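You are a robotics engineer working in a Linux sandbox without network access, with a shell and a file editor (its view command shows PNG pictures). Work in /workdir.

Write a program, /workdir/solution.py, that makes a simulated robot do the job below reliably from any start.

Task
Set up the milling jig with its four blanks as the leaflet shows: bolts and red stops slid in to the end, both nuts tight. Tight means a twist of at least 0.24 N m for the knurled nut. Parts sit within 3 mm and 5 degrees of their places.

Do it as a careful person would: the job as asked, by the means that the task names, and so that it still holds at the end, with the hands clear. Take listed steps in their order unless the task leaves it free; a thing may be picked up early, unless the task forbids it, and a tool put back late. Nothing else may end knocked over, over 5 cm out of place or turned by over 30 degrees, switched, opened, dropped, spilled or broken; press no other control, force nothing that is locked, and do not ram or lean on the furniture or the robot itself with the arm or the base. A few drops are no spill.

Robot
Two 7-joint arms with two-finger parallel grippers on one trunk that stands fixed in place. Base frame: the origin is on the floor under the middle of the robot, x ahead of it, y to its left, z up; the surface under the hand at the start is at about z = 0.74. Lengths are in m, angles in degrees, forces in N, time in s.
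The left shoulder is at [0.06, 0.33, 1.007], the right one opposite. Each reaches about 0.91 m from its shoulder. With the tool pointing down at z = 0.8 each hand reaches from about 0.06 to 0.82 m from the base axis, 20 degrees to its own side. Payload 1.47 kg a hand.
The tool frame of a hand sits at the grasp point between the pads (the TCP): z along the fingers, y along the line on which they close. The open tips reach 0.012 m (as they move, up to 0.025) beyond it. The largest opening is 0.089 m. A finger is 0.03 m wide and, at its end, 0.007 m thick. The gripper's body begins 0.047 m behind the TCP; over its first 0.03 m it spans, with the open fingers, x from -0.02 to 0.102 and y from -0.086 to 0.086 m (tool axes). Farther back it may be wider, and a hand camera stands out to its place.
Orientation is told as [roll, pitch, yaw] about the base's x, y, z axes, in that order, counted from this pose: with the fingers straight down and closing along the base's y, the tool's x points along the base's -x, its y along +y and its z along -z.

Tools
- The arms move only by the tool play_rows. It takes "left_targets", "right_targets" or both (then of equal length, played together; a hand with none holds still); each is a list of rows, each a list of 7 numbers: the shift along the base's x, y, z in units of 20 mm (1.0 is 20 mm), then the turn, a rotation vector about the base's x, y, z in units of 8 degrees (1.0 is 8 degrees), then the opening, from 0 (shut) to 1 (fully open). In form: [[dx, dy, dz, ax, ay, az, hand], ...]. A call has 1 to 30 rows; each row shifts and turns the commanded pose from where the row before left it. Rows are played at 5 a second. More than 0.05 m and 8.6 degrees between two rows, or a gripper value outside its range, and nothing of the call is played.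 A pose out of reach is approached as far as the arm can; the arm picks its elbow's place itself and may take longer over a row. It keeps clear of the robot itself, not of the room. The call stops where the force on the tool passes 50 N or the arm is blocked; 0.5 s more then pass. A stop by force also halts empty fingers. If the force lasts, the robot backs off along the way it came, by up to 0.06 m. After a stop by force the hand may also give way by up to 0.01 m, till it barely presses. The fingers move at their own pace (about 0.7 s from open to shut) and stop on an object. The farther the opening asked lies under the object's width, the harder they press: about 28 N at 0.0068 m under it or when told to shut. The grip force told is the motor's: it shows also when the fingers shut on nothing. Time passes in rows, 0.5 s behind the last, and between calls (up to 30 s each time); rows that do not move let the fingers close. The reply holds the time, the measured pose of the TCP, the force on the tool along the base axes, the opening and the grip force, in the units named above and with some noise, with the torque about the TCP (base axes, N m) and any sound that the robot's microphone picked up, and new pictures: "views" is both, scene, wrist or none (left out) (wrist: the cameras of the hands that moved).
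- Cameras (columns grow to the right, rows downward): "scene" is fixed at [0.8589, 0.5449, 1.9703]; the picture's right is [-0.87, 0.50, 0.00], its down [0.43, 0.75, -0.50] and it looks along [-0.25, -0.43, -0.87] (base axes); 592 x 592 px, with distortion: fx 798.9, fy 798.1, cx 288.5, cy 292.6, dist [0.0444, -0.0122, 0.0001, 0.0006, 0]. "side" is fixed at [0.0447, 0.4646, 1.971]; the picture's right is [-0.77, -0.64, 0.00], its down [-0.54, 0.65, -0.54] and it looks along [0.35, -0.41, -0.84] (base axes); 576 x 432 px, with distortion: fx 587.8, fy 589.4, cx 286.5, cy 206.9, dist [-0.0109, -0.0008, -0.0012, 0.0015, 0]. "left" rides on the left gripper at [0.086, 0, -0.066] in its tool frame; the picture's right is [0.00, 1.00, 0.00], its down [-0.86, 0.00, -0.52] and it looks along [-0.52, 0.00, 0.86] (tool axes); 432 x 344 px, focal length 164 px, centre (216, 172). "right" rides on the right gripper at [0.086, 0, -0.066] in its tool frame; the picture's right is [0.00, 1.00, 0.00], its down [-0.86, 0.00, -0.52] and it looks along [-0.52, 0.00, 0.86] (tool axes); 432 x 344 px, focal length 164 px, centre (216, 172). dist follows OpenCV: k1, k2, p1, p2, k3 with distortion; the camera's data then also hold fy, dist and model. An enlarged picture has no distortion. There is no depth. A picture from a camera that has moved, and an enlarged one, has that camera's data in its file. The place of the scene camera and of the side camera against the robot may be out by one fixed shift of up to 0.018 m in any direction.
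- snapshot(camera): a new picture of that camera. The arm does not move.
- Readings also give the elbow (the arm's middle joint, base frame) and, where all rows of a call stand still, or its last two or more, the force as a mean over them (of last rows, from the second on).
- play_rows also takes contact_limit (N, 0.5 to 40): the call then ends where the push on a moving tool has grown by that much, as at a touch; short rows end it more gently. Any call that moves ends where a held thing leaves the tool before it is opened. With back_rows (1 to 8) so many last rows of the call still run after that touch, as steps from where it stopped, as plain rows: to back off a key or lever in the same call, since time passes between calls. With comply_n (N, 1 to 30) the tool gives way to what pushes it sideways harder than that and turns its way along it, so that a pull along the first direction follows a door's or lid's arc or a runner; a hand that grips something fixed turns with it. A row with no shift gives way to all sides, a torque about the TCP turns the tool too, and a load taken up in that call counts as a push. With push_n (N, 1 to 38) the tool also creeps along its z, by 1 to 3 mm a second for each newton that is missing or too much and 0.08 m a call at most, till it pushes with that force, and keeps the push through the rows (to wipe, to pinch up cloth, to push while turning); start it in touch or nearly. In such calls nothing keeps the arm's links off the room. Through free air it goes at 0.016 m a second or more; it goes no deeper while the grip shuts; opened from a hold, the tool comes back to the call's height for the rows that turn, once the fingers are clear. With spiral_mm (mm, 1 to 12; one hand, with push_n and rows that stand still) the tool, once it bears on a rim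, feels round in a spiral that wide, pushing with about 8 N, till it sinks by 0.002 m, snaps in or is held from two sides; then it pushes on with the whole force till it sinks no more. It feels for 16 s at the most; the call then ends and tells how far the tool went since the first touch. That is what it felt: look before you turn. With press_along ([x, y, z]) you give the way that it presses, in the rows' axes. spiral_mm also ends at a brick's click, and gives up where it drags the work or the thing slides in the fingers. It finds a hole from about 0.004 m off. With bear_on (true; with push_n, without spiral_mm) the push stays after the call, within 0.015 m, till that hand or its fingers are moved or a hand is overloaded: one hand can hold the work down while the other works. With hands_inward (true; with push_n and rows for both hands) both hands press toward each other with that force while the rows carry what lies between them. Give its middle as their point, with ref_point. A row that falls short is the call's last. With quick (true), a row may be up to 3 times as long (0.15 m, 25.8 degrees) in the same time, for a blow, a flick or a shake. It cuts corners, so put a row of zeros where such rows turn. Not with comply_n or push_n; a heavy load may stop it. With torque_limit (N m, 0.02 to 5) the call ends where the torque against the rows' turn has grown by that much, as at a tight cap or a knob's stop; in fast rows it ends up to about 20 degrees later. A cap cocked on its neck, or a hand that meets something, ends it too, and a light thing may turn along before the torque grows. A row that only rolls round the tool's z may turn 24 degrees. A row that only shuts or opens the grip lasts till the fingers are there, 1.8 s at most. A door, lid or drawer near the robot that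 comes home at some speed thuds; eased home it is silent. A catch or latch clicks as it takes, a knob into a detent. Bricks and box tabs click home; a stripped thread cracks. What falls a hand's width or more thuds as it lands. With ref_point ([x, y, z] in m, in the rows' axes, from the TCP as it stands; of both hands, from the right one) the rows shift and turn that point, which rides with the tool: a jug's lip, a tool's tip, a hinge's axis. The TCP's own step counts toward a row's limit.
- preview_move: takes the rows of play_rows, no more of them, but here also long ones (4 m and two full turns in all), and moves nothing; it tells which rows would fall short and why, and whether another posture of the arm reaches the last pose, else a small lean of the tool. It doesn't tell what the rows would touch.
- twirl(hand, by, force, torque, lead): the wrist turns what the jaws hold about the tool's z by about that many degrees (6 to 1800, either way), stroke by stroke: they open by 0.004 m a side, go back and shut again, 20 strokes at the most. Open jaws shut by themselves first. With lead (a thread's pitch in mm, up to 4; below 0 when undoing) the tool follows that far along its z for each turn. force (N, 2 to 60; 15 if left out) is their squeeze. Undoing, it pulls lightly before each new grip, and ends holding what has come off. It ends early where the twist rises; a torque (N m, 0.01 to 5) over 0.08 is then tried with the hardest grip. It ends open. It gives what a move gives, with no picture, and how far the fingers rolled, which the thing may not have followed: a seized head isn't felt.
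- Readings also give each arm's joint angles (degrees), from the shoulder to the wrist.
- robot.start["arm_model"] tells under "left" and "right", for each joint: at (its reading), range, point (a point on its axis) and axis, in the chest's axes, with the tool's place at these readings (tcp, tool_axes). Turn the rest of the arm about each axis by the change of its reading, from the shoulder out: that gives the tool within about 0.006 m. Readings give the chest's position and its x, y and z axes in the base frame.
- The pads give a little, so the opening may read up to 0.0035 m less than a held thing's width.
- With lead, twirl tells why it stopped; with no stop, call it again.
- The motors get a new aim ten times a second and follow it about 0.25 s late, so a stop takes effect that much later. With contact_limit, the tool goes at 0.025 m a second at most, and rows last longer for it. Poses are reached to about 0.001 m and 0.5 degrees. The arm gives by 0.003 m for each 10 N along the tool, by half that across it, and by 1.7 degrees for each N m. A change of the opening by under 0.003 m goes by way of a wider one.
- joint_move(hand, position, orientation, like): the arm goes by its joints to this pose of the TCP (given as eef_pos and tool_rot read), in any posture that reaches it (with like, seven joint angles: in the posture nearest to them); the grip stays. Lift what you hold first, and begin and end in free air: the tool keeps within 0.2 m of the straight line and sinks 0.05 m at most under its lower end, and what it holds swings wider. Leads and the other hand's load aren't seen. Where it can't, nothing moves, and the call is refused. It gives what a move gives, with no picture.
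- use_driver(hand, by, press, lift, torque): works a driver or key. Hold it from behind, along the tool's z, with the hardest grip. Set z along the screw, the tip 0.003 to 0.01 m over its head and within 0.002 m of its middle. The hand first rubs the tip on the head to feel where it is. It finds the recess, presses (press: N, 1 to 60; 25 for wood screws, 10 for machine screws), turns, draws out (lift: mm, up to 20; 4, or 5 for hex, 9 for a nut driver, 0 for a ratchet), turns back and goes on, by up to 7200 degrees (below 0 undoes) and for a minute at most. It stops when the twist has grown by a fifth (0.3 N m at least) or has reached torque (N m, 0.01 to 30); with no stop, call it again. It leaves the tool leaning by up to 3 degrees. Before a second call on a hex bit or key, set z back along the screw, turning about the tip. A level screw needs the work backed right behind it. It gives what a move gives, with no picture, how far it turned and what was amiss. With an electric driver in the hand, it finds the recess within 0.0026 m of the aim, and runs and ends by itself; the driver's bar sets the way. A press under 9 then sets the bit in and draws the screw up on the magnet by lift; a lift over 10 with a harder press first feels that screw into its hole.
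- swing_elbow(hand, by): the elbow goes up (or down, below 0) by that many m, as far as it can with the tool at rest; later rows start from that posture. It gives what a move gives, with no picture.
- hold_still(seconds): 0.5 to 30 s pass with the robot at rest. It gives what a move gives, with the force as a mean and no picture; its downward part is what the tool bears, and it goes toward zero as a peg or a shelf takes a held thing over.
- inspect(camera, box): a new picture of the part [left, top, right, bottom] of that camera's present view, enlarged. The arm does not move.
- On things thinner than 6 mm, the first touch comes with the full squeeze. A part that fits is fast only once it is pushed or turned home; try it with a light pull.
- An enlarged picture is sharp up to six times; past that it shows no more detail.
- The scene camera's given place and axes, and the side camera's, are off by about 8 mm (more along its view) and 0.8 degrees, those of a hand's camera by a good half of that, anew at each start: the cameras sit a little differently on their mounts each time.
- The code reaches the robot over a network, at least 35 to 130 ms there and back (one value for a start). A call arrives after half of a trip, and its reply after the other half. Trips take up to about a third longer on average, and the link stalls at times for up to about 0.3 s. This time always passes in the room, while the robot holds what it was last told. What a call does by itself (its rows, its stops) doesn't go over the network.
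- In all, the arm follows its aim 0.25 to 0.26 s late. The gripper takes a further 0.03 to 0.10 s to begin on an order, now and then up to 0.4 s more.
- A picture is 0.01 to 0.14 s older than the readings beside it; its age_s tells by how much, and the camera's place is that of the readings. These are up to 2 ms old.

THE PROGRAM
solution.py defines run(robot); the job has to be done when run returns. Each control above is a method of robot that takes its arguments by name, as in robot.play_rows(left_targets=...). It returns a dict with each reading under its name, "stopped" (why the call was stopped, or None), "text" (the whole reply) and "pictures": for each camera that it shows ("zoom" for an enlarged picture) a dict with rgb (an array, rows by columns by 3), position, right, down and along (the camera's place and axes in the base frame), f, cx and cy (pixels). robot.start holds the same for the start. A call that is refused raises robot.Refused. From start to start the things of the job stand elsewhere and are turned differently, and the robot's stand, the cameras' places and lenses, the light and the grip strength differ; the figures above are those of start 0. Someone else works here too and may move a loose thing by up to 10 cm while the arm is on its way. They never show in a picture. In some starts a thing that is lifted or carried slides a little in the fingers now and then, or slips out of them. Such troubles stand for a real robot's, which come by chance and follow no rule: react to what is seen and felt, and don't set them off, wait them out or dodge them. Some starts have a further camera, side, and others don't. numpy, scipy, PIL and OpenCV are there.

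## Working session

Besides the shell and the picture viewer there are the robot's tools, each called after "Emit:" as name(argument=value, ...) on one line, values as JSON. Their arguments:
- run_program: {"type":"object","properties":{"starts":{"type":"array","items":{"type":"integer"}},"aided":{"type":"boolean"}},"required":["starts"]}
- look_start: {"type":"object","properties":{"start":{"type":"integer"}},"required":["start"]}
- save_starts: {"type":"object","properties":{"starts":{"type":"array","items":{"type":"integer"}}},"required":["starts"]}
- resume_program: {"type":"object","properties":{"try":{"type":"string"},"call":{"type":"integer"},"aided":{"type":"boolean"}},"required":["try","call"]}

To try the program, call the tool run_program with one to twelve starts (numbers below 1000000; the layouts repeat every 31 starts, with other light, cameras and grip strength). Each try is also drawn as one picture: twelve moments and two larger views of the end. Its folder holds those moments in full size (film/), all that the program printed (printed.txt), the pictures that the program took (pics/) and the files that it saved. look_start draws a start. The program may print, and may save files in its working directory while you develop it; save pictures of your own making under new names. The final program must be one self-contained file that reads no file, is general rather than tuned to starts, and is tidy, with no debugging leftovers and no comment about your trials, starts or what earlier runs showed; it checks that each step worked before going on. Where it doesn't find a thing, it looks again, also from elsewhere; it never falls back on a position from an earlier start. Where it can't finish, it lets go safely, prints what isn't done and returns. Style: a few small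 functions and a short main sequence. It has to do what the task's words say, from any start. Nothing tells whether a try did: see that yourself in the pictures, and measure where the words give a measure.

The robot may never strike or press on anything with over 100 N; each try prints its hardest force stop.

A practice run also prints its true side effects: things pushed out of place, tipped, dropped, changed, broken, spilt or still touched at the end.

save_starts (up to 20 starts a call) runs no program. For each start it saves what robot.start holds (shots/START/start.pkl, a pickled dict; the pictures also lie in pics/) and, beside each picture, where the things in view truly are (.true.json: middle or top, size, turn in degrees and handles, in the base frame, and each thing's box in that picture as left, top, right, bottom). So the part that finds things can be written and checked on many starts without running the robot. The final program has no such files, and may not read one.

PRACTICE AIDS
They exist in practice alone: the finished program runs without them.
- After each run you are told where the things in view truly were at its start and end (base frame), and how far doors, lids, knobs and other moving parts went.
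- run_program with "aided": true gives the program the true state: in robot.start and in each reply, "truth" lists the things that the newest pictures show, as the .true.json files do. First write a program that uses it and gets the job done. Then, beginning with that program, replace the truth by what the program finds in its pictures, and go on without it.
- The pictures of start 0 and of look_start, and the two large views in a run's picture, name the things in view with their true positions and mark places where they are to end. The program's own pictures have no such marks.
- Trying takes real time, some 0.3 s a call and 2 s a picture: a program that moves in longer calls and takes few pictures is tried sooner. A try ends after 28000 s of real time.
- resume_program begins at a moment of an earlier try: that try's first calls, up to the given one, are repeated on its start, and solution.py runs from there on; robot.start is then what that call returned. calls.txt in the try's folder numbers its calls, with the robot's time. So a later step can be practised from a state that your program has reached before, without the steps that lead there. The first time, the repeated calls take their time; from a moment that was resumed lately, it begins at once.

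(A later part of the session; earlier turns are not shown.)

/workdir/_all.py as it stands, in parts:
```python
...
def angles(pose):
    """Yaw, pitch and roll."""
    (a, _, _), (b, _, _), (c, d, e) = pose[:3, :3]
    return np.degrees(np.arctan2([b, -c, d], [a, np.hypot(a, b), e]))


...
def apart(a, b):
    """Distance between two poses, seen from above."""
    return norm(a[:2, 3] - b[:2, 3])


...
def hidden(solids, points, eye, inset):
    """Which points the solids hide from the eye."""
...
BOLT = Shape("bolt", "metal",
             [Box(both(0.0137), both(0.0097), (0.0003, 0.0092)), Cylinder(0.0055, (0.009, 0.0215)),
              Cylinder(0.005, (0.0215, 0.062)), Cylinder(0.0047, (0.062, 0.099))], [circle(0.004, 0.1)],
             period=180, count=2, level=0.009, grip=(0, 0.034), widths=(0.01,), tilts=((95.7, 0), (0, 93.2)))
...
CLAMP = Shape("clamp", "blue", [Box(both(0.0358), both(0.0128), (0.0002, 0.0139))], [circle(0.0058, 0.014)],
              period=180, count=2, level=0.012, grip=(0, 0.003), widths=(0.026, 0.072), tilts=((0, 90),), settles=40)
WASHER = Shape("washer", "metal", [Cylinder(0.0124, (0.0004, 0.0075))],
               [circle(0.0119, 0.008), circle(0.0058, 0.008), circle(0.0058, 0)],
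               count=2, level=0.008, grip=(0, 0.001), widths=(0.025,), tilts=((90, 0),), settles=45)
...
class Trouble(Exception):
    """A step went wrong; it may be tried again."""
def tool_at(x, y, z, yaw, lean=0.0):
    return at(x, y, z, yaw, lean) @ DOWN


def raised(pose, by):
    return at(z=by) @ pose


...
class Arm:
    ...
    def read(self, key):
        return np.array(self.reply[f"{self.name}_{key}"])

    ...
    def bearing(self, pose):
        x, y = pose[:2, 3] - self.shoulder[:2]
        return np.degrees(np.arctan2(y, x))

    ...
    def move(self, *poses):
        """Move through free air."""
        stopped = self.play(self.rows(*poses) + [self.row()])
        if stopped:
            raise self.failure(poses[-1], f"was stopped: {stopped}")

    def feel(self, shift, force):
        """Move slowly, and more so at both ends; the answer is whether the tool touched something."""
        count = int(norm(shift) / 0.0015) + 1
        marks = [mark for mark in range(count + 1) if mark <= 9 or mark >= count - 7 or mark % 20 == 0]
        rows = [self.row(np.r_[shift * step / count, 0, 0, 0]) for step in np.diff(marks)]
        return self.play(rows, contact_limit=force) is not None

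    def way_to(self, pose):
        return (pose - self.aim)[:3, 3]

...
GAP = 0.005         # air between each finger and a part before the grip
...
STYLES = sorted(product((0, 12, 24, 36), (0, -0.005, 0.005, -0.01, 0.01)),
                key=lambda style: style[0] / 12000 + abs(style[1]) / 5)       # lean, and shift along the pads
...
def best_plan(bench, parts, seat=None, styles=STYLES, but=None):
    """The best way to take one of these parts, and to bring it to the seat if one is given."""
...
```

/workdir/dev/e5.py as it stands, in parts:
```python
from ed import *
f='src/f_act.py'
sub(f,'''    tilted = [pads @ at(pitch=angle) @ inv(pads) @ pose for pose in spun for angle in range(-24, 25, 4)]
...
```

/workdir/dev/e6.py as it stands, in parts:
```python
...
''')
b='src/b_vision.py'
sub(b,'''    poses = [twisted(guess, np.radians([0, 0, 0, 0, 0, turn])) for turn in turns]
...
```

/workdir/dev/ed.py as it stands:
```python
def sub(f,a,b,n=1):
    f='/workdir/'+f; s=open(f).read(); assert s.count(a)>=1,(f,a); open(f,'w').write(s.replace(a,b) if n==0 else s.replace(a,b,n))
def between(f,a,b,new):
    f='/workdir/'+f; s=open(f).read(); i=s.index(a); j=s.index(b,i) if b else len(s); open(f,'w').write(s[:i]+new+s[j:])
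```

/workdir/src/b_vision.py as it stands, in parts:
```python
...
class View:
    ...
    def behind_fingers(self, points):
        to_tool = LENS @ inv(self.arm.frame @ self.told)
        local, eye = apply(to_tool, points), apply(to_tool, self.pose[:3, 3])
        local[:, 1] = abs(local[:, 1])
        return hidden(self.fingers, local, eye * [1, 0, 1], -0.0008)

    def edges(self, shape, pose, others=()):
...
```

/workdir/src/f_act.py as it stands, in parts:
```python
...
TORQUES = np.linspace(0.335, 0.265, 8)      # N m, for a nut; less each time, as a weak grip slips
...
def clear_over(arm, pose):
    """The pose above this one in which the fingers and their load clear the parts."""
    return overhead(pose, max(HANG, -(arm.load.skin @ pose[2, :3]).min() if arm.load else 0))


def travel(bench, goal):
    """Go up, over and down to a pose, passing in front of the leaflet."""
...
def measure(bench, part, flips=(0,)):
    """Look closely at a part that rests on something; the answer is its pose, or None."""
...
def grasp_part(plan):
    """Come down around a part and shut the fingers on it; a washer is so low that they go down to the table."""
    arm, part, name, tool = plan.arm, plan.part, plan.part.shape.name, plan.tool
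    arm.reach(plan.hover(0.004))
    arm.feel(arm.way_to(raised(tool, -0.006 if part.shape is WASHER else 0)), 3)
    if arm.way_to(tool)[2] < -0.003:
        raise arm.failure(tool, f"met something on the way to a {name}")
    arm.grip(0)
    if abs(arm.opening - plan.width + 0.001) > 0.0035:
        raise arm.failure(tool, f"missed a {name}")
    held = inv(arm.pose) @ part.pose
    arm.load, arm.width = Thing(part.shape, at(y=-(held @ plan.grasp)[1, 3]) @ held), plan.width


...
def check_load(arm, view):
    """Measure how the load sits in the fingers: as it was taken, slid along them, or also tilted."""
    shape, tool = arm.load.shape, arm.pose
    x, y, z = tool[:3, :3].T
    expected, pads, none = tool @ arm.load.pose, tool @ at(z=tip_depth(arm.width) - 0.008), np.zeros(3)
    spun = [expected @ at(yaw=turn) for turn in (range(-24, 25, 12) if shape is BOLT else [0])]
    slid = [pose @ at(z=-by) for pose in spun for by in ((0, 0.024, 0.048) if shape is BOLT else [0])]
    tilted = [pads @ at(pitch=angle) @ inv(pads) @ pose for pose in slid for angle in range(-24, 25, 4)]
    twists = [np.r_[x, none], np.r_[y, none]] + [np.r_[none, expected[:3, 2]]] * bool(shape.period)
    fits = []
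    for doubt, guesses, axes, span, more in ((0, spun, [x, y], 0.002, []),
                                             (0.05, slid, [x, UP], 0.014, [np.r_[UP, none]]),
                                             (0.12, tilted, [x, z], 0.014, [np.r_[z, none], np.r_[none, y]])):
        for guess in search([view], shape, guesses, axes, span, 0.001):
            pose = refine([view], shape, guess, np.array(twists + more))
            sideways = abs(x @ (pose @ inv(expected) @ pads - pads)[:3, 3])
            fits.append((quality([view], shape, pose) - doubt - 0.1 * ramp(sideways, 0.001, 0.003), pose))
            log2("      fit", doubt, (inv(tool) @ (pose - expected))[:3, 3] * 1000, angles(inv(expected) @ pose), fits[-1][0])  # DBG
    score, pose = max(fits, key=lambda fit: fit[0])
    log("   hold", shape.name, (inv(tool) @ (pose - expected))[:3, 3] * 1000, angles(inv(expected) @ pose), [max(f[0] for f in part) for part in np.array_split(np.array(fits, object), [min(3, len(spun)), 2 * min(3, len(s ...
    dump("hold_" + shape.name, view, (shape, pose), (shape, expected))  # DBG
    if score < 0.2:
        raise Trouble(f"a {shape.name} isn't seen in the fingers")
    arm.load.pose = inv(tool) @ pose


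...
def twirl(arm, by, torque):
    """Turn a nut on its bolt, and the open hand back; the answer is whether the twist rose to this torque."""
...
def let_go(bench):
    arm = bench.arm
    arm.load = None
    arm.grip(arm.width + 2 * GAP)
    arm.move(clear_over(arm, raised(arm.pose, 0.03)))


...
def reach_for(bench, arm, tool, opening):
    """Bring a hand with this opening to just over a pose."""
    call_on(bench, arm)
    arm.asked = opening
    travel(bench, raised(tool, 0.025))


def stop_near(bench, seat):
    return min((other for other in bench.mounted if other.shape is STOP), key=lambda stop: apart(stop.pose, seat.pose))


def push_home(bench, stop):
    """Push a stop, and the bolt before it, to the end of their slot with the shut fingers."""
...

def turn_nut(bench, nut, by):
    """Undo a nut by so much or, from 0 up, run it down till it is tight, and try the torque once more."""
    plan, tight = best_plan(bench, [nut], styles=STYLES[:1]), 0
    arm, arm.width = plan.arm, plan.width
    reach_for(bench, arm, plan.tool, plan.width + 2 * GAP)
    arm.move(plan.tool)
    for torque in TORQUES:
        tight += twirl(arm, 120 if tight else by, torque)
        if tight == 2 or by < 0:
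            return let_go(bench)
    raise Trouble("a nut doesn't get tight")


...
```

```bash
cd /workdir && cat dev/logs.py && grep -n "PLAN.*nut" runs/028_start128/log.txt && awk '/PLAN.*nut/{f=1} f' runs/028_start128/log.txt | grep -v "scatter\|seen\|preview\|fit " | cut -c1-260 | head -150
```

```text
# ---- dev only
import pickle, time, os
np.set_printoptions(precision=4, suppress=True, linewidth=200)
LOG = []; T0 = time.time()
CLOCK = [0.0, 0]
def _fmt(a):
    if isinstance(a, (float, np.floating)): return "%.4g" % a
    if isinstance(a, (list, tuple)): return "[" + " ".join(_fmt(x) for x in a) + "]"
    return str(a)
def log2(*a):
    s = "%5.0f %4.0f %4.0f " % (CLOCK[0], time.time() - T0, time.process_time()) + " ".join(_fmt(x) for x in a)
    LOG.append(s)
    if os.environ.get("VERB"): print(s)
    else:
        with open("log.txt", "a") as f: f.write(s + "\n")
def log(*a):
    log2(*a)
    if not os.environ.get("VERB") and os.environ.get("SHOW"): print(LOG[-1])
def log_call(arm, control, options):
    r = arm.reply; CLOCK[0] = r["clock"]
    o = {k: (len(v) if k.endswith("targets") else v) for k, v in options.items() if k not in ("position", "orientation", "like")}
    p = arm.pose
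    log2("      .", control, o, (p[:3, 3] * 1000).round(1), angles(p @ DOWN).round(1), "F", arm.read("ft_force"), "M", arm.read("moment"), "o", arm.opening, "j", arm.read("joint angles").round().astype(int), (r["stopped"] or "").replace("the twist at the wrist rose to the torque asked for", "TIGHT").replace("the force on the tool changed by as much as was asked; the commanded pose now lies on the row's line, as far along as the tool got", "TOUCH"))
    extra = [l for l in r["text"].split("\n") if not l.startswith(("left_", "right_", "clock", "chest", "left joints allow", "right joints allow", "stopped in")) and l.strip()]
    extra = [l for l in extra if not l.startswith(("stopped: the twist",))]
    if extra: log2("        |", " | ".join(extra)[:500])
def draw(v, items, scale=2):
    im = cv2.resize((255 * (v.rgb[..., ::-1] / 255.) ** .7).astype(np.uint8), None, fx=scale, fy=scale, interpolation=cv2.INTER_CUBIC)
    for k, it in enumerate(items):
        for p in v.edges(*it)[1]:
            x, y = ((p + .5) * scale).astype(int); im[y, x] = ((0, 255, 0), (255, 0, 255), (0, 255, 255))[k % 3]
    return im
def vdict(v):
    return dict(arm=v.arm.name, rgb=v.rgb, f=v.f, centre=v.centre, told=v.told, opening=2 * v.fingers[0].low[1], mount=v.arm.mount, frame=v.arm.frame, wood=v.arm.wood)
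def dump(tag, v, *items):
    CLOCK[1] += 1
    name = "d%03d_%s" % (CLOCK[1], tag)
    pass
    pickle.dump((vdict(v), [(i[0].name if i[0] not in (JIG_TOP, BOLT_END) else "jig_top" if i[0] is JIG_TOP else "bolt_end", i[1], [(o.shape.name, o.pose) for o in (i[2] if len(i) > 2 else [])]) for i in items]), open(name + ".pkl", "wb"))
    log2("      pic", name)
KEEP = {}
RESUME = LIMIT = None
def describe(p):
    T = p.part.pose @ p.grasp; G = p.seat.pose @ at(yaw=p.turn) @ p.grasp
    return '%-6s %-5s room %4.1f from %s yaw %4.0f lean %2.0f w %.0f shift %.0f psi %3.0f -> %s yaw %4.0f psi %3.0f' % (p.part.shape.name, p.arm.name, p.room * 1000, p.part.pose[:2, 3].round(3), angles(T @ DOWN)[0], tilt(T @ DOWN), p.width * 1000, 1000 * norm((p.grasp @ at(z=tip_depth(p.width)))[:2, 3] - [p.part.shape.grip[0], 0]), p.arm.winding(T), p.seat.pose[:2, 3].round(3), angles(G @ DOWN)[0], p.arm.winding(G))
def save_state(b):
    t = max(a.reply["clock"] for a in b.arms)
    L = lambda X: [(k.shape.name, k.pose) for k in X]
    pickle.dump((b.jig, L(b.furniture), L(b.loose), L(b.mounted), [(a.mount, a.frame, a.wood, a.asked, a.bias) for a in b.arms]), open("state_%07.1f.pkl" % t, "wb"))
def load_state(b):
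    if RESUME is None or b.arms[0].reply["clock"] < 1: return False
    b.jig, F, L, M, A = pickle.loads(RESUME)
    b.furniture, b.loose, b.mounted = ([Thing(globals()[n.upper()], p) for n, p in X] for X in (F, L, M))
    for a, x in zip(b.arms, A): a.mount, a.frame, a.wood, a.asked, a.bias = x
    b.arm = max(b.arms, key=lambda a: apart(a.pose, a.home))
    return True
_survey, _seats, SKIP = survey, seats, [0]
def survey(bench):
    if load_state(bench): SKIP[0] = len(bench.mounted)
    else: _survey(bench)
def seats(jig):
    return _seats(jig)[SKIP[0]:LIMIT]
1172:  826  652   34 PLAN nut    right room  7.0 from [ 0.664 -0.501] yaw  160 lean  0 w 36 shift 0 psi 176 -> [0.639 0.04 ] yaw -150 psi 177 
1293: 1092  898   35 PLAN nut    right room  7.0 from [ 0.781 -0.465] yaw  170 lean 12 w 36 shift 0 psi 181 -> [ 0.428 -0.17 ] yaw -160 psi 177 ASIDE
1337: 1127  935   37 PLAN nut    right room  7.0 from [ 0.428 -0.17 ] yaw -160 lean  0 w 36 shift 0 psi 177 -> [ 0.638 -0.14 ] yaw -160 psi 182 
  826  652   34 PLAN nut    right room  7.0 from [ 0.664 -0.501] yaw  160 lean  0 w 36 shift 0 psi 176 -> [0.639 0.04 ] yaw -150 psi 177 
  829  654   34       . play_rows {'right_targets': 12} [ 663.6 -502.4  911.8] [160.1  -0.1  -0.2] F [-0.3 -0.5 -0.7] M [-0.01  0.   -0.02] o 0.0462 j [-27  35  16  78 -10  68   9] 
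  829  654   34    gone []
  830  655   34       . play_rows {'right_targets': 2} [ 663.6 -501.9  911.9] [160.2  -0.1  -0.1] F [-0.1  0.4  0.3] M [-0.01  0.01 -0.04] o 0.0462 j [-27  35  16  78 -10  68   9] 
  832  656   34       . play_rows {'right_targets': 5} [ 662.8 -502.1  803.6] [160.2  -0.1  -0.1] F [ 0.3  0.  -0.4] M [-0.01 -0.06  0.  ] o 0.0462 j [-26  42  14  85 -11  54  10] 
  832  657   34    measure nut [ 0.9417 -0.8847  0.    ] 0 0.7474
  832  657   34       pic d096_measure_nut
  833  657   34       . play_rows {'right_targets': 2} [ 664.1 -502.6  786.9] [160.1  -0.    0.1] F [0.9 0.4 0.1] M [0.04 0.   0.01] o 0.0462 j [-26  44  13  85 -12  52  11] 
  836  659   34       . play_rows {'right_targets': 11, 'contact_limit': 3} [ 663.9 -502.5  772.3] [160.1  -0.    0.1] F [-0.1 -0.7 -0.3] M [-0.03  0.02 -0.02] o 0.0462 j [-26  45  13  86 -12  51  11] 
  837  660   34       . play_rows {'right_targets': 1} [ 664.  -502.5  772.4] [160.1  -0.    0.1] F [0.4 0.9 0.3] M [0.01 0.   0.02] o 0.0354 j [-26  45  13  86 -12  51  11] 
  842  666   34       . play_rows {'right_targets': 20} [637.   40.1 925.2] [-150.3    0.     0.3] F [ 0.1  0.9 -2.2] M [-0.02 -0.01 -0.01] o 0.0354 j [ 20  53  28  48 -23  83  11] 
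  842  666   34    hold nut [-0.5814  0.6448 -0.    ] [-0.  0.  0.] [0.6978 0.6504 0.5829]
  842  666   34       pic d097_hold_nut
  842  666   34    jig [0.3937 0.0681 1.1894] 0.01746 0.8243
  842  666   34    bolt end [ 2.0387 -0.2663  0.    ] 0.4386
  842  666   34       pic d098_sight_nut
  843  668   34       . play_rows {'right_targets': 2} [639.8  41.1 898.5] [-150.4    0.     0.3] F [ 0.9 -0.7 -1.7] M [ 0.01 -0.03 -0.02] o 0.0354 j [ 20  54  28  50 -23  79  12] 
  847  672   34       . play_rows {'right_targets': 13, 'contact_limit': 12} [641.6  41.2 885.1] [-150.3    0.2    0.2] F [-3.4 -0.7  7.5] M [-0.07  0.09  0.03] o 0.0347 j [ 20  55  28  52 -23  77  12] 
  847  672   34    lowered to [ 0.8651  0.4197 -0.5017]
  875  703   34       . twirl {'hand': 'right', 'by': 400, 'force': 15, 'torque': 0.335, 'lead': 1.5} [639.3  40.8 883.2] [170.1   0.2  -0. ] F [-0.4 -0.3 -0.9] M [-0.01 -0.02 -0.01] o 0.0532 j [27 52 11 54 -9 74 46] 
  875  703   34         | fingers rolled: 400.0 | strokes: 4
  876  703   34       . play_rows {'right_targets': 1} [639.4  40.7 883.2] [170.1   0.2  -0. ] F [-0.1  0.  -0.1] M [0.04 0.   0.01] o 0.0511 j [27 52 11 54 -9 74 46] 
  878  705   34       . play_rows {'right_targets': 8} [641.2  40.9 885.1] [-149.9    0.3    0.1] F [0.4 0.4 0.5] M [-0.01  0.   -0.01] o 0.0511 j [ 24  53  17  53 -14  75   8] 
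  880  707   34       . play_rows {'right_targets': 1} [641.1  41.  885.2] [-149.9    0.3    0.1] F [-0.5  0.1  0.2] M [-0.02 -0.03  0.01] o 0.0354 j [ 24  53  17  53 -14  75   8] 
  882  709   35       . play_rows {'right_targets': 14, 'contact_limit': 5} [640.8  40.9 885.2] [-150.     0.3    0.1] F [-0.4  0.1  0.4] M [0.01 0.01 0.  ] o 0.0354 j [ 24  53  17  54 -14  75   8] stopped in row 5 (right hand): TOUCH
  883  710   35       . play_rows {'right_targets': 1} [640.8  40.9 885.4] [-150.     0.3    0.1] F [ 0.8 -0.2 -0.1] M [-0.01  0.    0.  ] o 0.0461 j [ 24  53  17  54 -14  75   8] 
  884  711   35       . play_rows {'right_targets': 2} [641.4  41.2 915.7] [-150.     0.3    0.1] F [ 0.  -1.2 -0.3] M [-0.01  0.    0.04] o 0.0461 j [ 25  53  17  48 -14  80   8] 
  889  715   35       . play_rows {'right_targets': 21} [529.8  41.3 911.7] [-0.3 -0.2  0.1] F [-0.4  0.1  0.3] M [-0.03  0.01 -0.03] o 0 j [   3   36   46   88  -27   68 -125] 
  890  716   35       . play_rows {'right_targets': 3} [528.9  41.6 834. ] [-0.3 -0.1  0.1] F [ 0.   0.  -0.1] M [ 0.02 -0.02 -0.01] o 0 j [   4   42   44   93  -33   59 -122] 
  894  719   35       . play_rows {'right_targets': 17, 'contact_limit': 3} [530.4  40.8 807.9] [-0.4 -0.2  0.1] F [-1.  -0.4  0.5] M [0.   0.03 0.03] o 0 j [   4   44   43   94  -35   56 -121] 
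  898  721   35       . play_rows {'right_targets': 17, 'contact_limit': 8} [555.4  41.9 809.3] [-0.4 -0.2  0.1] F [ 0.4 -0.2  0.2] M [-0.01 -0.03  0.  ] o 0 j [   6   47   42   87  -35   59 -123] 
  901  724   35       . play_rows {'right_targets': 17, 'contact_limit': 8} [565.5  42.  810.1] [-0.2  0.3  0. ] F [-1.6  0.   0.3] M [0.01 0.05 0.03] o 0 j [   7   49   41   84  -34   61 -125] stopped in row 11 (right hand): TOUCH
  901  724   35    pushed [10.6609  1.3485  1.002 ]
  903  726   35       . play_rows {'right_targets': 6} [556.5  43.1 911.3] [-0.1  0.2  0. ] F [ 0.7 -0.1 -0.9] M [ 0.    0.01 -0.01] o 0 j [   6   41   45   80  -29   71 -127] 
  908  729   35       . play_rows {'right_targets': 21} [638.   40.3 910.8] [-150.2   -0.1    0.1] F [-0.3  0.2  0.3] M [-0.02 -0.01 -0.01] o 0.0457 j [ 26  52  15  50 -12  79   7] 
  909  730   35       . play_rows {'right_targets': 2} [637.6  39.4 901.9] [-150.1   -0.1    0.1] F [ 0.9 -0.4  0.3] M [0.   0.   0.04] o 0.0457 j [ 25  51  15  52 -12  78   7] 
  910  731   35       . play_rows {'right_targets': 2} [639.4  40.3 874.8] [-150.1   -0.2    0.1] F [-0.4 -0.3  0.2] M [ 0.03 -0.02 -0.01] o 0.0457 j [ 25  53  15  54 -12  74   8] 
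  973  788   35       . twirl {'hand': 'right', 'by': 1800, 'force': 15, 'torque': 0.335, 'lead': 1.5} [638.5  40.5 872.5] [49.1 -0.1  1.1] F [ 0.7 -0.1  0.1] M [ 0.    0.   -0.02] o 0.0531 j [ 41  53 -17  55  15  74 157] 
  973  788   35         | fingers rolled: 1060.0 | strokes: 7
  975  789   35       . play_rows {'right_targets': 1} [638.5  40.5 872.5] [49.1 -0.1  1.1] F [0.  0.6 0.2] M [-0.04  0.02  0.  ] o 0.0511 j [ 41  53 -17  55  15  74 157] 
  980  792   35       . play_rows {'right_targets': 22} [638.1  41.3 873.6] [-150.3    0.1   -0.1] F [-0.6 -0.4 -0.6] M [0.03 0.01 0.02] o 0.0511 j [28 52  9 56 -8 73  6] 
 1038  850   35       . twirl {'hand': 'right', 'by': 1800, 'force': 15, 'torque': 0.325, 'lead': 1.5} [636.3  40.9 871.4] [-158.    -0.1   -0.3] F [-0.2  0.2  0.6] M [ 0.03  0.   -0.03] o 0.0539 j [29 51  7 57 -6 72 13] TIGHT
 1038  850   35         | fingers rolled: 755.0 | strokes: 7
 1040  851   35       . play_rows {'right_targets': 1} [636.3  40.9 871.4] [-158.    -0.1   -0.3] F [ 0.   0.4 -0.1] M [ 0.04 -0.04  0.02] o 0.0512 j [29 51  7 57 -6 72 13] 
 1040  852   35       . play_rows {'right_targets': 2} [639.2  40.7 873.8] [-150.3    0.1    0.2] F [ 0.3  0.3 -0.2] M [ 0.02 -0.01  0.01] o 0.0512 j [28 52  8 56 -7 73  6] 
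 1052  865   35       . twirl {'hand': 'right', 'by': 120, 'force': 15, 'torque': 0.315, 'lead': 1.5} [638.2  41.2 873.6] [-163.1    0.1    0.1] F [-0.9  0.1  0.1] M [-0.04 -0.02  0.  ] o 0.0539 j [29 52  6 56 -5 73 18] TIGHT
 1052  865   35         | fingers rolled: 11.0 | strokes: 2
 1054  866   35       . play_rows {'right_targets': 1} [638.2  41.2 873.6] [-163.1    0.1    0.1] F [-0.1  0.1  0.5] M [0.   0.01 0.  ] o 0.0514 j [29 52  6 56 -5 73 18] 
 1055  867   35       . play_rows {'right_targets': 3} [638.9  40.7 873.6] [-150.4    0.1    0.1] F [-0.9  1.2  0.2] M [ 0.05  0.01 -0.01] o 0.0514 j [28 52  8 56 -7 73  6] 
 1056  867   35       . play_rows {'right_targets': 1} [638.9  40.7 873.6] [-150.5    0.1    0.1] F [-0.4  0.2 -0.4] M [-0.02 -0.01  0.  ] o 0.0458 j [28 52  8 56 -7 73  6] 
 1057  868   35       . play_rows {'right_targets': 2} [639.7  41.6 913.5] [-150.5    0.2    0.1] F [-0.2 -0.8 -0.3] M [0.   0.   0.01] o 0.0464 j [29 52  8 49 -7 79  6] 
 1062  872   35       . play_rows {'right_targets': 21} [529.3  42.1 909.9] [-0.1 -0.3 -0.1] F [ 0.2 -0.1 -0.7] M [-0.02  0.02  0.01] o 0.0001 j [   9   33   38   88  -22   66 -129] 
 1063  873   35       . play_rows {'right_targets': 3} [529.9  40.4 834.3] [-0.1 -0.2 -0.2] F [0.  0.4 0.5] M [-0.01 -0.02  0.01] o 0.0001 j [  10   38   35   93  -25   57 -126] 
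 1067  875   35       . play_rows {'right_targets': 17, 'contact_limit': 3} [529.6  40.1 808.6] [-0.1 -0.2 -0.1] F [-0.3 -0.2 -0.6] M [-0.05  0.01 -0.02] o 0.0001 j [  11   40   34   94  -27   54 -125] 
 1071  878   35       . play_rows {'right_targets': 17, 'contact_limit': 8} [556.1  41.2 809.3] [-0.1 -0.2 -0.1] F [-0.2 -0.1  0.4] M [-0.01  0.03 -0.05] o 0.0001 j [  12   44   33   87  -27   57 -128] 
 1074  880   35       . play_rows {'right_targets': 17, 'contact_limit': 8} [562.1  41.4 809.1] [-0.   0.2 -0.3] F [-0.2 -0.2  0.2] M [ 0.    0.   -0.02] o 0.0001 j [  12   45   33   85  -27   58 -128] stopped in row 9 (right hand): TOUCH
 1074  880   35    pushed [7.2597 0.7556 0.0022]
 1075  882   35       . play_rows {'right_targets': 6} [551.7  42.  913. ] [-0.   0.2 -0.3] F [ 0.3  0.5 -0.2] M [0.01 0.01 0.01] o 0.0001 j [  11   37   36   82  -22   69 -130] 
 1075  882   35    measure stop [-2.9654 -0.3595  0.    ] -2.473 0.6145
 1075  882   35       pic d099_measure_stop
 1079  885   35       . play_rows {'right_targets': 13} [603.3  39.4 911.3] [-85.7   0.   -0.1] F [-0.7  0.  -0.3] M [ 0.    0.04 -0.02] o 0.0001 j [ 22  43  19  67 -14  73 -54] 
 1079  886   35    measure stop [-2.5857 -0.0106  0.    ] -2.042 0.6144
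 1079  886   35       pic d100_measure_stop
 1083  889   35       . play_rows {'right_targets': 17} [602.2  40.2 911.1] [154.   -0.1  -0. ] F [-0.3  1.2  0.1] M [ 0.02 -0.01 -0.01] o 0.0001 j [35 41 -1 67  1 72 60] 
 1083  889   35    measure stop [-2.6751 -0.5353  0.    ] -1.972 0.5584
 1083  889   35       pic d101_measure_stop
 1083  890   35    measure nut [-2.891  -0.1143  0.    ] 9.808e-18 0.5804
 1083  890   35       pic d102_measure_nut
 1087  893   35       . play_rows {'right_targets': 17} [640.4  40.7 912.4] [-87.5  -0.1   0.1] F [-0.5 -0.1  1. ] M [-0.04  0.   -0.01] o 0.0001 j [ 25  53  18  49 -14  80 -55] 
 1087  894   35    measure nut [-2.4063  0.3563  0.    ] 9.808e-18 0.5884
 1087  894   35       pic d103_measure_nut
 1092  897   35       . play_rows {'right_targets': 17} [639.4  40.4 913.6] [152.3  -0.   -0. ] F [-0.2  0.1  0.4] M [-0.01 -0.03  0.01] o 0.0001 j [33 51 -2 49  1 79 60] 
 1092  898   35    measure nut [-2.5126 -0.5109  0.    ] 9.808e-18 0.5715
 1092  898   35       pic d104_measure_nut
 1092  898   35 PLAN nut    right room  7.0 from [ 0.781 -0.465] yaw  170 lean 12 w 36 shift 0 psi 181 -> [ 0.428 -0.17 ] yaw -160 psi 177 ASIDE
 1096  901   35       . play_rows {'right_targets': 16} [ 775.5 -462.6  911.2] [169.9  12.3  -0.1] F [-0.6  0.3  1.4] M [-0.03 -0.04 -0.02] o 0.0459 j [-8 48 -5 59  5 61 -2] 
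 1096  902   35    gone []
 1098  904   35       . play_rows {'right_targets': 6} [ 777.4 -463.4  910.8] [169.9  11.9  -0.1] F [-0.2  0.3 -0.6] M [ 0.02  0.01 -0.01] o 0.0459 j [-8 49 -5 57  4 62 -2] 
 1100  905   35       . play_rows {'right_targets': 5} [ 776.6 -463.6  805.2] [169.8  11.9  -0.1] F [-0.3  0.6 -0.3] M [-0.01 -0.04 -0.02] o 0.0459 j [-8 55 -4 65  5 49 -3] 
 1100  906   35    measure nut [1.316  0.0959 0.    ] 0 0.7291
 1100  906   35       pic d105_measure_nut
 1101  907   35       . play_rows {'right_targets': 2} [ 778.  -463.3  791.2] [169.9  11.9  -0.1] F [ 0.  -0.2 -0.4] M [0.02 0.   0.01] o 0.0459 j [-8 56 -4 64  5 48 -3] 
 1104  909   35       . play_rows {'right_targets': 14, 'contact_limit': 3} [ 777.9 -463.9  773. ] [169.8  11.9  -0.1] F [ 0.4  0.3 -0.4] M [-0.02 -0.01 -0.01] o 0.0459 j [-8 58 -4 64  5 46 -3] 
 1106  911   35       . play_rows {'right_targets': 1} [ 778.  -463.9  773.2] [169.8  11.9  -0.1] F [-0.4  0.1  0.1] M [ 0.02 -0.03  0.06] o 0.0363 j [-8 58 -4 64  5 46 -3] 
 1110  916   35       . play_rows {'right_targets': 19} [ 426.  -170.9  915.6] [-160.1   11.7    0.1] F [-0.2 -0.4 -0.3] M [ 0.    0.   -0.01] o 0.0363 j [ 12 -18  12 147   4  39   0] 
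 1112  918   35       . play_rows {'right_targets': 5} [ 425.7 -172.8  808.3] [-160.1   11.8    0.1] F [ 0.   0.  -1.7] M [0.03 0.   0.02] o 0.0363 j [ 10  -2  13 153  -2  16   5] 
 1112  919   36    hold nut [-0.3267  0.5432  0.    ] [-0.  0.  0.] [0.6763 0.6556 0.5858]
 1112  919   36       pic d106_hold_nut
 1113  920   36       . play_rows {'right_targets': 2} [ 424.1 -172.5  781.1] [-160.1   11.9   -0. ] F [ 0.1 -0.2 -1.4] M [ 0.   -0.03  0.01] o 0.0363 j [ 10   4  13 154  -7  10   9] 
 1115  923   36       . play_rows {'right_targets': 11, 'contact_limit': 4} [ 424.4 -171.   773.4] [-160.1   11.9   -0. ] F [-0.1  0.1  0. ] M [ 0.   -0.02 -0.01] o 0.0363 j [ 10   6  12 154 -10   9  11] stopped in row 10 (right hand): TOUCH
 1115  923   36    set down [-0.0786 -0.5816  0.1658]
 1117  925   36       . play_rows {'right_targets': 1} [ 424.5 -171.   773.4] [-160.1   11.9   -0. ] F [-0.1 -0.2 -0.7] M [ 0.01  0.01 -0.02] o 0.0463 j [ 10   6  12 154 -10   9  11] 
 1119  926   36       . play_rows {'right_targets': 6} [ 424.4 -171.5  912.9] [-160.1   11.9   -0. ] F [ 0.4 -0.2  0.2] M [0.   0.01 0.06] o 0.0463 j [ 11 -18  13 148   5  38   0] 
 1122  928   36       . play_rows {'right_targets': 12} [ 428.6 -169.8  930.3] [123.2   0.1   0.1] F [-0.8 -0.7  0.4] M [0.03 0.02 0.03] o 0.0463 j [ -1 -11  24 134   5  56  76] 
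 1127  932   36       . play_rows {'right_targets': 22} [ 427.8 -170.   928.9] [-76.8  -0.2  -0. ] F [ 0.4 -0.1  0.5] M [-0.02  0.03 -0.01] o 0.0463 j [ 14 -10   9 134   2  56 -81] 
 1127  935   37    recognise nut [ 0.4282 -0.1696  0.7497] 0 0 [0.8235 0.4678 0.2414 0.3992]
 1127  935   37       pic d107_recognise_nut
 1127  935   37       pic d108_recognise_nut
 1127  935   37    found nut [ 0.4282 -0.1696] 0
 1127  935   37 PLAN nut    right room  7.0 from [ 0.428 -0.17 ] yaw -160 lean  0 w 36 shift 0 psi 177 -> [ 0.638 -0.14 ] yaw -160 psi 182 
 1132  938   37       . play_rows {'right_targets': 13} [ 428.7 -169.4  912.9] [-160.1   -0.2   -0. ] F [-0.2  0.4  0.7] M [ 0.01  0.   -0.02] o 0.0463 j [  8  -9  15 136   3  53   1] 
 1132  939   38    gone []
 1133  939   38       . play_rows {'right_targets': 2} [ 428.5 -169.5  911.7] [-160.1   -0.2   -0. ] F [-0.5  0.6  0.5] M [-0.02  0.02  0.01] o 0.0463 j [  8  -9  15 136   3  53   1] 
 1135  941   38       . play_rows {'right_targets': 5} [ 427.8 -168.6  803.9] [-160.    -0.2   -0. ] F [ 0.4  0.6 -0.6] M [-0.01  0.01 -0.01] o 0.0463 j [  8   4  16 142  -2  34   5] 
 1135  941   38    measure nut [ 0.2256 -0.1007  0.    ] 0 0.7217
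 1135  941   38       pic d109_measure_nut
 1136  942   38       . play_rows {'right_targets': 2} [ 427.4 -169.2  788.5] [-160.1   -0.2   -0. ] F [ 1.  -0.7  0.3] M [-0.05  0.01  0.  ] o 0.0463 j [  8   7  15 143  -4  31   6] 
 1139  944   38       . play_rows {'right_targets': 12, 'contact_limit': 3} [ 429.1 -169.8  771. ] [-160.1   -0.2   -0. ] F [0.3 0.2 0.4] M [ 0.03 -0.01 -0.01] o 0.0463 j [  8  10  15 143  -6  28   7] 
 1140  945   38       . play_rows {'right_targets': 1} [ 429.1 -169.8  771.1] [-160.1   -0.2   -0. ] F [ 0.2  0.3 -0.1] M [ 0.   -0.03  0.02] o 0.0359 j [  8  10  15 143  -6  28   7] 
 1144  948   38       . play_rows {'right_targets': 13} [ 638.2 -139.4  924.3] [-160.    -0.2   -0. ] F [-0.2 -0.1 -0.9] M [ 0.03 -0.04 -0.01] o 0.0356 j [ 8 30 13 84 -7 67  2] 
 1144  949   38    hold nut [0.3601 0.3739 0.    ] [ 0. -0. -0.] [0.6941 0.6523 0.5852]
 1144  949   38       pic d110_hold_nut
 1144  949   38    jig [0.2072 0.0068 0.2549] 0.07869 0.7933
 1144  949   38    bolt end [1.5185 0.0524 0.    ] 0.3915
 1144  949   38       pic d111_sight_nut
 1145  950   38       . play_rows {'right_targets': 2} [ 639.2 -139.7  894.5] [-160.    -0.2   -0. ] F [ 0.3 -1.2  0.1] M [-0.04  0.    0.05] o 0.0356 j [ 8 32 12 86 -7 63  2] 
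 1148  953   38       . play_rows {'right_targets': 12, 'contact_limit': 12} [ 640.6 -138.9  883.9] [-160.1    0.     0.1] F [-1.1 -0.9  5.6] M [-0.05  0.05  0.  ] o 0.0356 j [ 9 32 12 87 -8 62  3] 
 1148  953   38    lowered to [0.6683 0.2014 0.533 ]
 1176  980   38       . twirl {'hand': 'right', 'by': 400, 'force': 15, 'torque': 0.335, 'lead': 1.5} [ 639.2 -138.5  882.5] [160.1  -0.   -0. ] F [ 0.7 -1.2 -1. ] M [-0.02  0.03  0.03] o 0.0533 j [16 32  3 87 -2 61 39] 
 1176  980   38         | fingers rolled: 400.0 | strokes: 4
 1178  981   38       . play_rows {'right_targets': 1} [ 639.2 -138.4  882.5] [160.1  -0.   -0. ] F [-0.3  0.5 -0.5] M [-0.01  0.05  0.  ] o 0.0512 j [16 32  3 87 -2 61 39] 
 1180  983   38       . play_rows {'right_targets': 8} [ 640.2 -139.7  883.3] [-160.1   -0.3   -0.1] F [0.2 0.5 0.7] M [-0.02 -0.03 -0.02] o 0.0512 j [10 32 10 87 -6 62  2] 
 1181  984   38       . play_rows {'right_targets': 1} [ 640.1 -139.3  883.5] [-160.1   -0.3   -0.1] F [-0.4  0.5  0.1] M [-0.01 -0.03  0.01] o 0.0357 j [10 32 10 87 -6 62  2] 
 1183  985   38       . play_rows {'right_targets': 14, 'contact_limit': 5} [ 639.9 -139.5  883.6] [-160.1   -0.2   -0.1] F [ 0.9  0.1 -0.5] M [ 0.01 -0.01 -0.01] o 0.0357 j [10 32 10 87 -6 62  2] stopped in row 4 (right hand): TOUCH
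 1184  986   38       . play_rows {'right_targets': 1} [ 640.9 -138.9  883.4] [-160.1   -0.2   -0.1] F [-0.3 -0.3  1. ] M [0.01 0.   0.  ] o 0.0458 j [10 32 10 86 -6 62  2] 
 1185  987   38       . play_rows {'right_targets': 2} [ 640.5 -137.5  914.3] [-160.1   -0.2   -0.1] F [-0.4  0.3  0.9] M [ 0.01 -0.03  0.02] o 0.0458 j [11 31 10 84 -6 66  2] 
 1190  991   38       . play_rows {'right_targets': 22} [ 528.4 -138.6  911.8] [-0.1  0.  -0.1] F [ 0.1 -0.1 -0.5] M [-0.01 -0.01 -0.02] o 0.0001 j [ -12   12   36  114   -9   57 -152] 
 1191  991   38       . play_rows {'right_targets': 3} [ 527.6 -139.6  834. ] [-0.1  0.  -0.1] F [0.3 0.3 0.1] M [ 0.02 -0.01  0.04] o 0.0001 j [ -10   20   33  118  -15   46 -147] 
 1195  994   38       . play_rows {'right_targets': 17, 'contact_limit': 3} [ 528.6 -138.5  808.4] [-0.1  0.  -0.1] F [-0.1 -0.2  0. ] M [ 0.02 -0.01 -0.03] o 0.0001 j [  -8   23   32  119  -18   43 -145] 
 1199  996   38       . play_rows {'right_targets': 17, 'contact_limit': 8} [ 553.7 -137.7  808.2] [-0.1  0.  -0.1] F [0.4 0.1 0. ] M [ 0.   -0.05  0.  ] o 0.0001 j [  -7   27   31  113  -19   45 -146] 
 1202  999   38       . play_rows {'right_targets': 17, 'contact_limit': 8} [ 565.  -138.   808.5] [-0.1  0.4 -0.2] F [-0.4 -0.4  0.2] M [-0.01  0.02  0.  ] o 0.0001 j [  -7   29   30  110  -20   47 -146] stopped in row 11 (right hand): TOUCH
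 1202  999   38    pushed [10.6438  1.349  -0.5588]
 1204 1000   38       . play_rows {'right_targets': 6} [ 554.1 -137.6  912.8] [-0.1  0.4 -0.2] F [0.1 0.9 0.1] M [0.02 0.   0.01] o 0.0001 j [ -10   18   35  107  -12   59 -151] 
 1209 1003   38       . play_rows {'right_targets': 22} [ 637.4 -139.2  911.7] [-160.1   -0.1    0.3] F [0.3 0.  0.8] M [0.   0.02 0.01] o 0.0457 j [12 30  8 85 -5 65  1] 
 1210 1003   38       . play_rows {'right_targets': 2} [ 637.7 -139.5  900.5] [-160.     0.1   -0. ] F [-0.2 -0.3  0. ] M [-0.02 -0.01  0.02] o 0.0457 j [12 30  8 87 -4 63  1] 
 1211 1004   38       . play_rows {'right_targets': 2} [ 638.  -139.5  875.1] [-160.     0.1   -0. ] F [0.5 0.5 0.4] M [ 0.    0.   -0.02] o 0.0457 j [12 32  8 88 -5 60  1] 
 1275 1070   38       . twirl {'hand': 'right', 'by': 1800, 'force': 15, 'torque': 0.335, 'lead': 1.5} [ 638.7 -139.5  872.1] [29.7 -0.9  0.6] F [ 0.2  0.2 -0.1] M [ 0.    0.   -0.01] o 0.0533 j [ 35  34 -22  89  15  59 159] 
 1275 1070   38         | fingers rolled: 1070.0 | strokes: 7
 1276 1072   38       . play_rows {'right_targets': 1} [ 638.7 -139.6  872.1] [29.7 -0.9  0.6] F [ 0.3 -0.2 -0.9] M [ 0.02 -0.01  0.01] o 0.0514 j [ 35  34 -22  89  15  59 159] 
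 1282 1075   38       . play_rows {'right_targets': 23} [ 638.7 -139.3  873.8] [-160.4    0.    -0. ] F [-0.1  0.3  1.2] M [-0.01  0.   -0.03] o 0.0514 j [12 32  7 88 -5 60  1] 
 1340 1144   38       . twirl {'hand': 'right', 'by': 1800, 'force': 15, 'torque': 0.325, 'lead': 1.5} [ 638.3 -139.8  872.5] [173.1  -0.   -0.1] F [ 0.8  0.7 -0.5] M [0.   0.   0.02] o 0.0538 j [16 32  3 89 -2 59 26] TIGHT
 1340 1144   38         | fingers rolled: 714.0 | strokes: 7
 1341 1145   38       . play_rows {'right_targets': 1} [ 638.3 -139.8  872.5] [173.1  -0.   -0.1] F [-0.2  0.4  0.3] M [ 0.02 -0.05  0.01] o 0.0507 j [16 32  3 89 -2 59 26] 
 1343 1146   38       . play_rows {'right_targets': 6} [ 638.5 -139.3  873.3] [-160.2    0.1   -0.1] F [ 0.5 -0.2  0.3] M [0.   0.   0.03] o 0.0507 j [12 32  7 88 -4 60  1] 
 1356 1166   38       . twirl {'hand': 'right', 'by': 120, 'force': 15, 'torque': 0.315, 'lead': 1.5} [ 638.7 -139.9  872.7] [-179.7   -0.2   -0.1] F [ 0.5 -0.3 -0.7] M [0.01 0.01 0.01] o 0.0542 j [15 32  4 88 -2 60 19] TIGHT
 1356 1166   38         | fingers rolled: 17.0 | strokes: 2
 1357 1167   38       . play_rows {'right_targets': 1} [ 638.7 -139.9  872.7] [-179.7   -0.2   -0.1] F [ 0.6 -0.5  0.2] M [-0.01  0.04  0.  ] o 0.0511 j [15 32  4 88 -2 60 19] 
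 1359 1168   38       . play_rows {'right_targets': 5} [ 638.5 -139.1  873.1] [-160.3   -0.1   -0. ] F [ 0.1  0.2 -0.3] M [ 0.01 -0.03  0.  ] o 0.0511 j [12 32  7 88 -4 60  1] 
 1360 1169   38       . play_rows {'right_targets': 1} [ 638.4 -139.1  873. ] [-160.3   -0.1   -0. ] F [ 0.1 -0.1 -0.4] M [ 0.   -0.03 -0.02] o 0.0459 j [12 32  7 88 -4 60  1] 
 1361 1170   38       . play_rows {'right_targets': 2} [ 638.4 -138.9  913.3] [-160.3   -0.1   -0. ] F [-0.3 -0.7 -0.4] M [ 0.   -0.01 -0.02] o 0.0459 j [12 30  8 85 -4 65  1] 
```

```bash
cd /workdir && cp -r src dev/src_028 && cd dev && python - <<'EOF'
import os; os.chdir('/workdir/dev')
from ed import *
print(open('ed.py').read())
EOF
cat /workdir/build.sh
```

```text
def sub(f,a,b,n=1):
    f='/workdir/'+f; s=open(f).read(); assert s.count(a)>=1,(f,a); open(f,'w').write(s.replace(a,b) if n==0 else s.replace(a,b,n))
def between(f,a,b,new):
    f='/workdir/'+f; s=open(f).read(); i=s.index(a); j=s.index(b,i) if b else len(s); open(f,'w').write(s[:i]+new+s[j:])

#!/bin/bash
# ./build.sh [state.pkl] -> dev solution ; ./build.sh final -> clean solution
cd /workdir
if [ "$1" = final ]; then
  cat src/[a-h]_*.py | grep -v '# DBG$' > solution.py
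else
  cat src/[a-h]_*.py dev/logs.py > solution.py
  [ -n "$1" ] && python -c "print('RESUME =',repr(open('$1','rb').read()))" >> solution.py
  [ -n "$2" ] && echo "LIMIT = $2" >> solution.py
fi
python -c "import ast;ast.parse(open('solution.py').read())"; wc solution.py
```

```bash
cd /workdir/dev && python - <<'EOF'
from ed import *
sub('src/b_vision.py','''        local[:, 1] = abs(local[:, 1])
        return hidden(self.fingers, local, eye * [1, 0, 1], -0.0008)
''','''        mirror = np.where(local[:, 1:2] < 0, [1, -1, 1], 1)
        return hidden(self.fingers, local * mirror, eye * mirror, -0.0008)
''')
sub('src/f_act.py','[np.r_[none, expected[:3, 2]]] * bool(shape.period)','[np.r_[none, expected[:3, 2]]] * (shape is BOLT)')
sub('src/f_act.py','''    arm.feel(arm.way_to(raised(tool, -0.006 if part.shape is WASHER else 0)), 3)
''','''    goal = raised(tool, -0.006 if part.shape is WASHER else 0)
    for _ in range(3):
        if arm.feel(arm.way_to(goal), 3) or norm(arm.way_to(goal)) < 0.002:
            break
''')
between('src/f_act.py','def turn_nut(bench',None,'''def at_nut(bench, nut):
    """Bring open fingers around a nut on its bolt; the answer is their arm."""
    plan = best_plan(bench, [nut], styles=STYLES[:1])
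    if plan.room < 0:
        raise Trouble("no hand gets at a nut")
    plan.arm.width = plan.width
    reach_for(bench, plan.arm, plan.tool, plan.width + 2 * GAP)
    plan.arm.move(plan.tool)
    return plan.arm


def tighten(bench, nut):
    """Run a nut down till it is tight, and try the torque once more."""
    arm, tight = at_nut(bench, nut), 0
    for torque in TORQUES:
        tight += twirl(arm, 120 if tight else 1800, torque)
        if tight == 2:
            return let_go(bench)
    raise Trouble("a nut doesn't get tight")


def secure(bench, nut):
    """Tighten a nut; where its bolt has crept along the slot meanwhile and shoved the stop, undo it and begin anew."""
    stop = stop_near(bench, nut)
    for attempt, allowed in enumerate((0.0016, 0.0018, 0.002, 0.0024)):
        if attempt:
            twirl(at_nut(bench, nut), -120, 2 * TORQUES[0])
            let_go(bench)
        push_home(bench, stop)
        tighten(bench, nut)
        push_home(bench, stop)
        if not attempt: sits_right(bench, stop); continue  # DBG
        if sits_right(bench, stop, allowed):
            return
    raise Trouble("a stop doesn't stay at the end of its slot")


def misfit(seat, pose, allowed):
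    """How far a part is from its seat, as a share of what is allowed."""
    turn = abs(angles(inv(seat.pose) @ pose)[0]) if seat.shape is CLAMP else 0
    play = 0.002 if seat.shape in (CLAMP, WASHER) else 0       # they go along with the loose bolt
    return max(apart(seat.pose, pose) / (allowed + play), turn / 5)


def sits_right(bench, seat, allowed=0.003):
    """Look whether a part sits right, from further sides if the first leaves a doubt."""
    arm, misfits = bench.arm, []
    for winding in (None, 240, 120):
        if winding:
            travel(bench, clear_over(arm, tool_at(*seat.pose[:3, 3], winding + arm.bearing(seat.pose))))
        pose = measure(bench, seat)
        if pose is not None:
            misfits.append(misfit(seat, pose, allowed))
            if misfits[-1] < 0.75:
                return True
    return bool(misfits) and np.mean(misfits) < 1
''')
EOF
cd .. && ./build.sh
```

```text
 1921 11596 91386 solution.py
```

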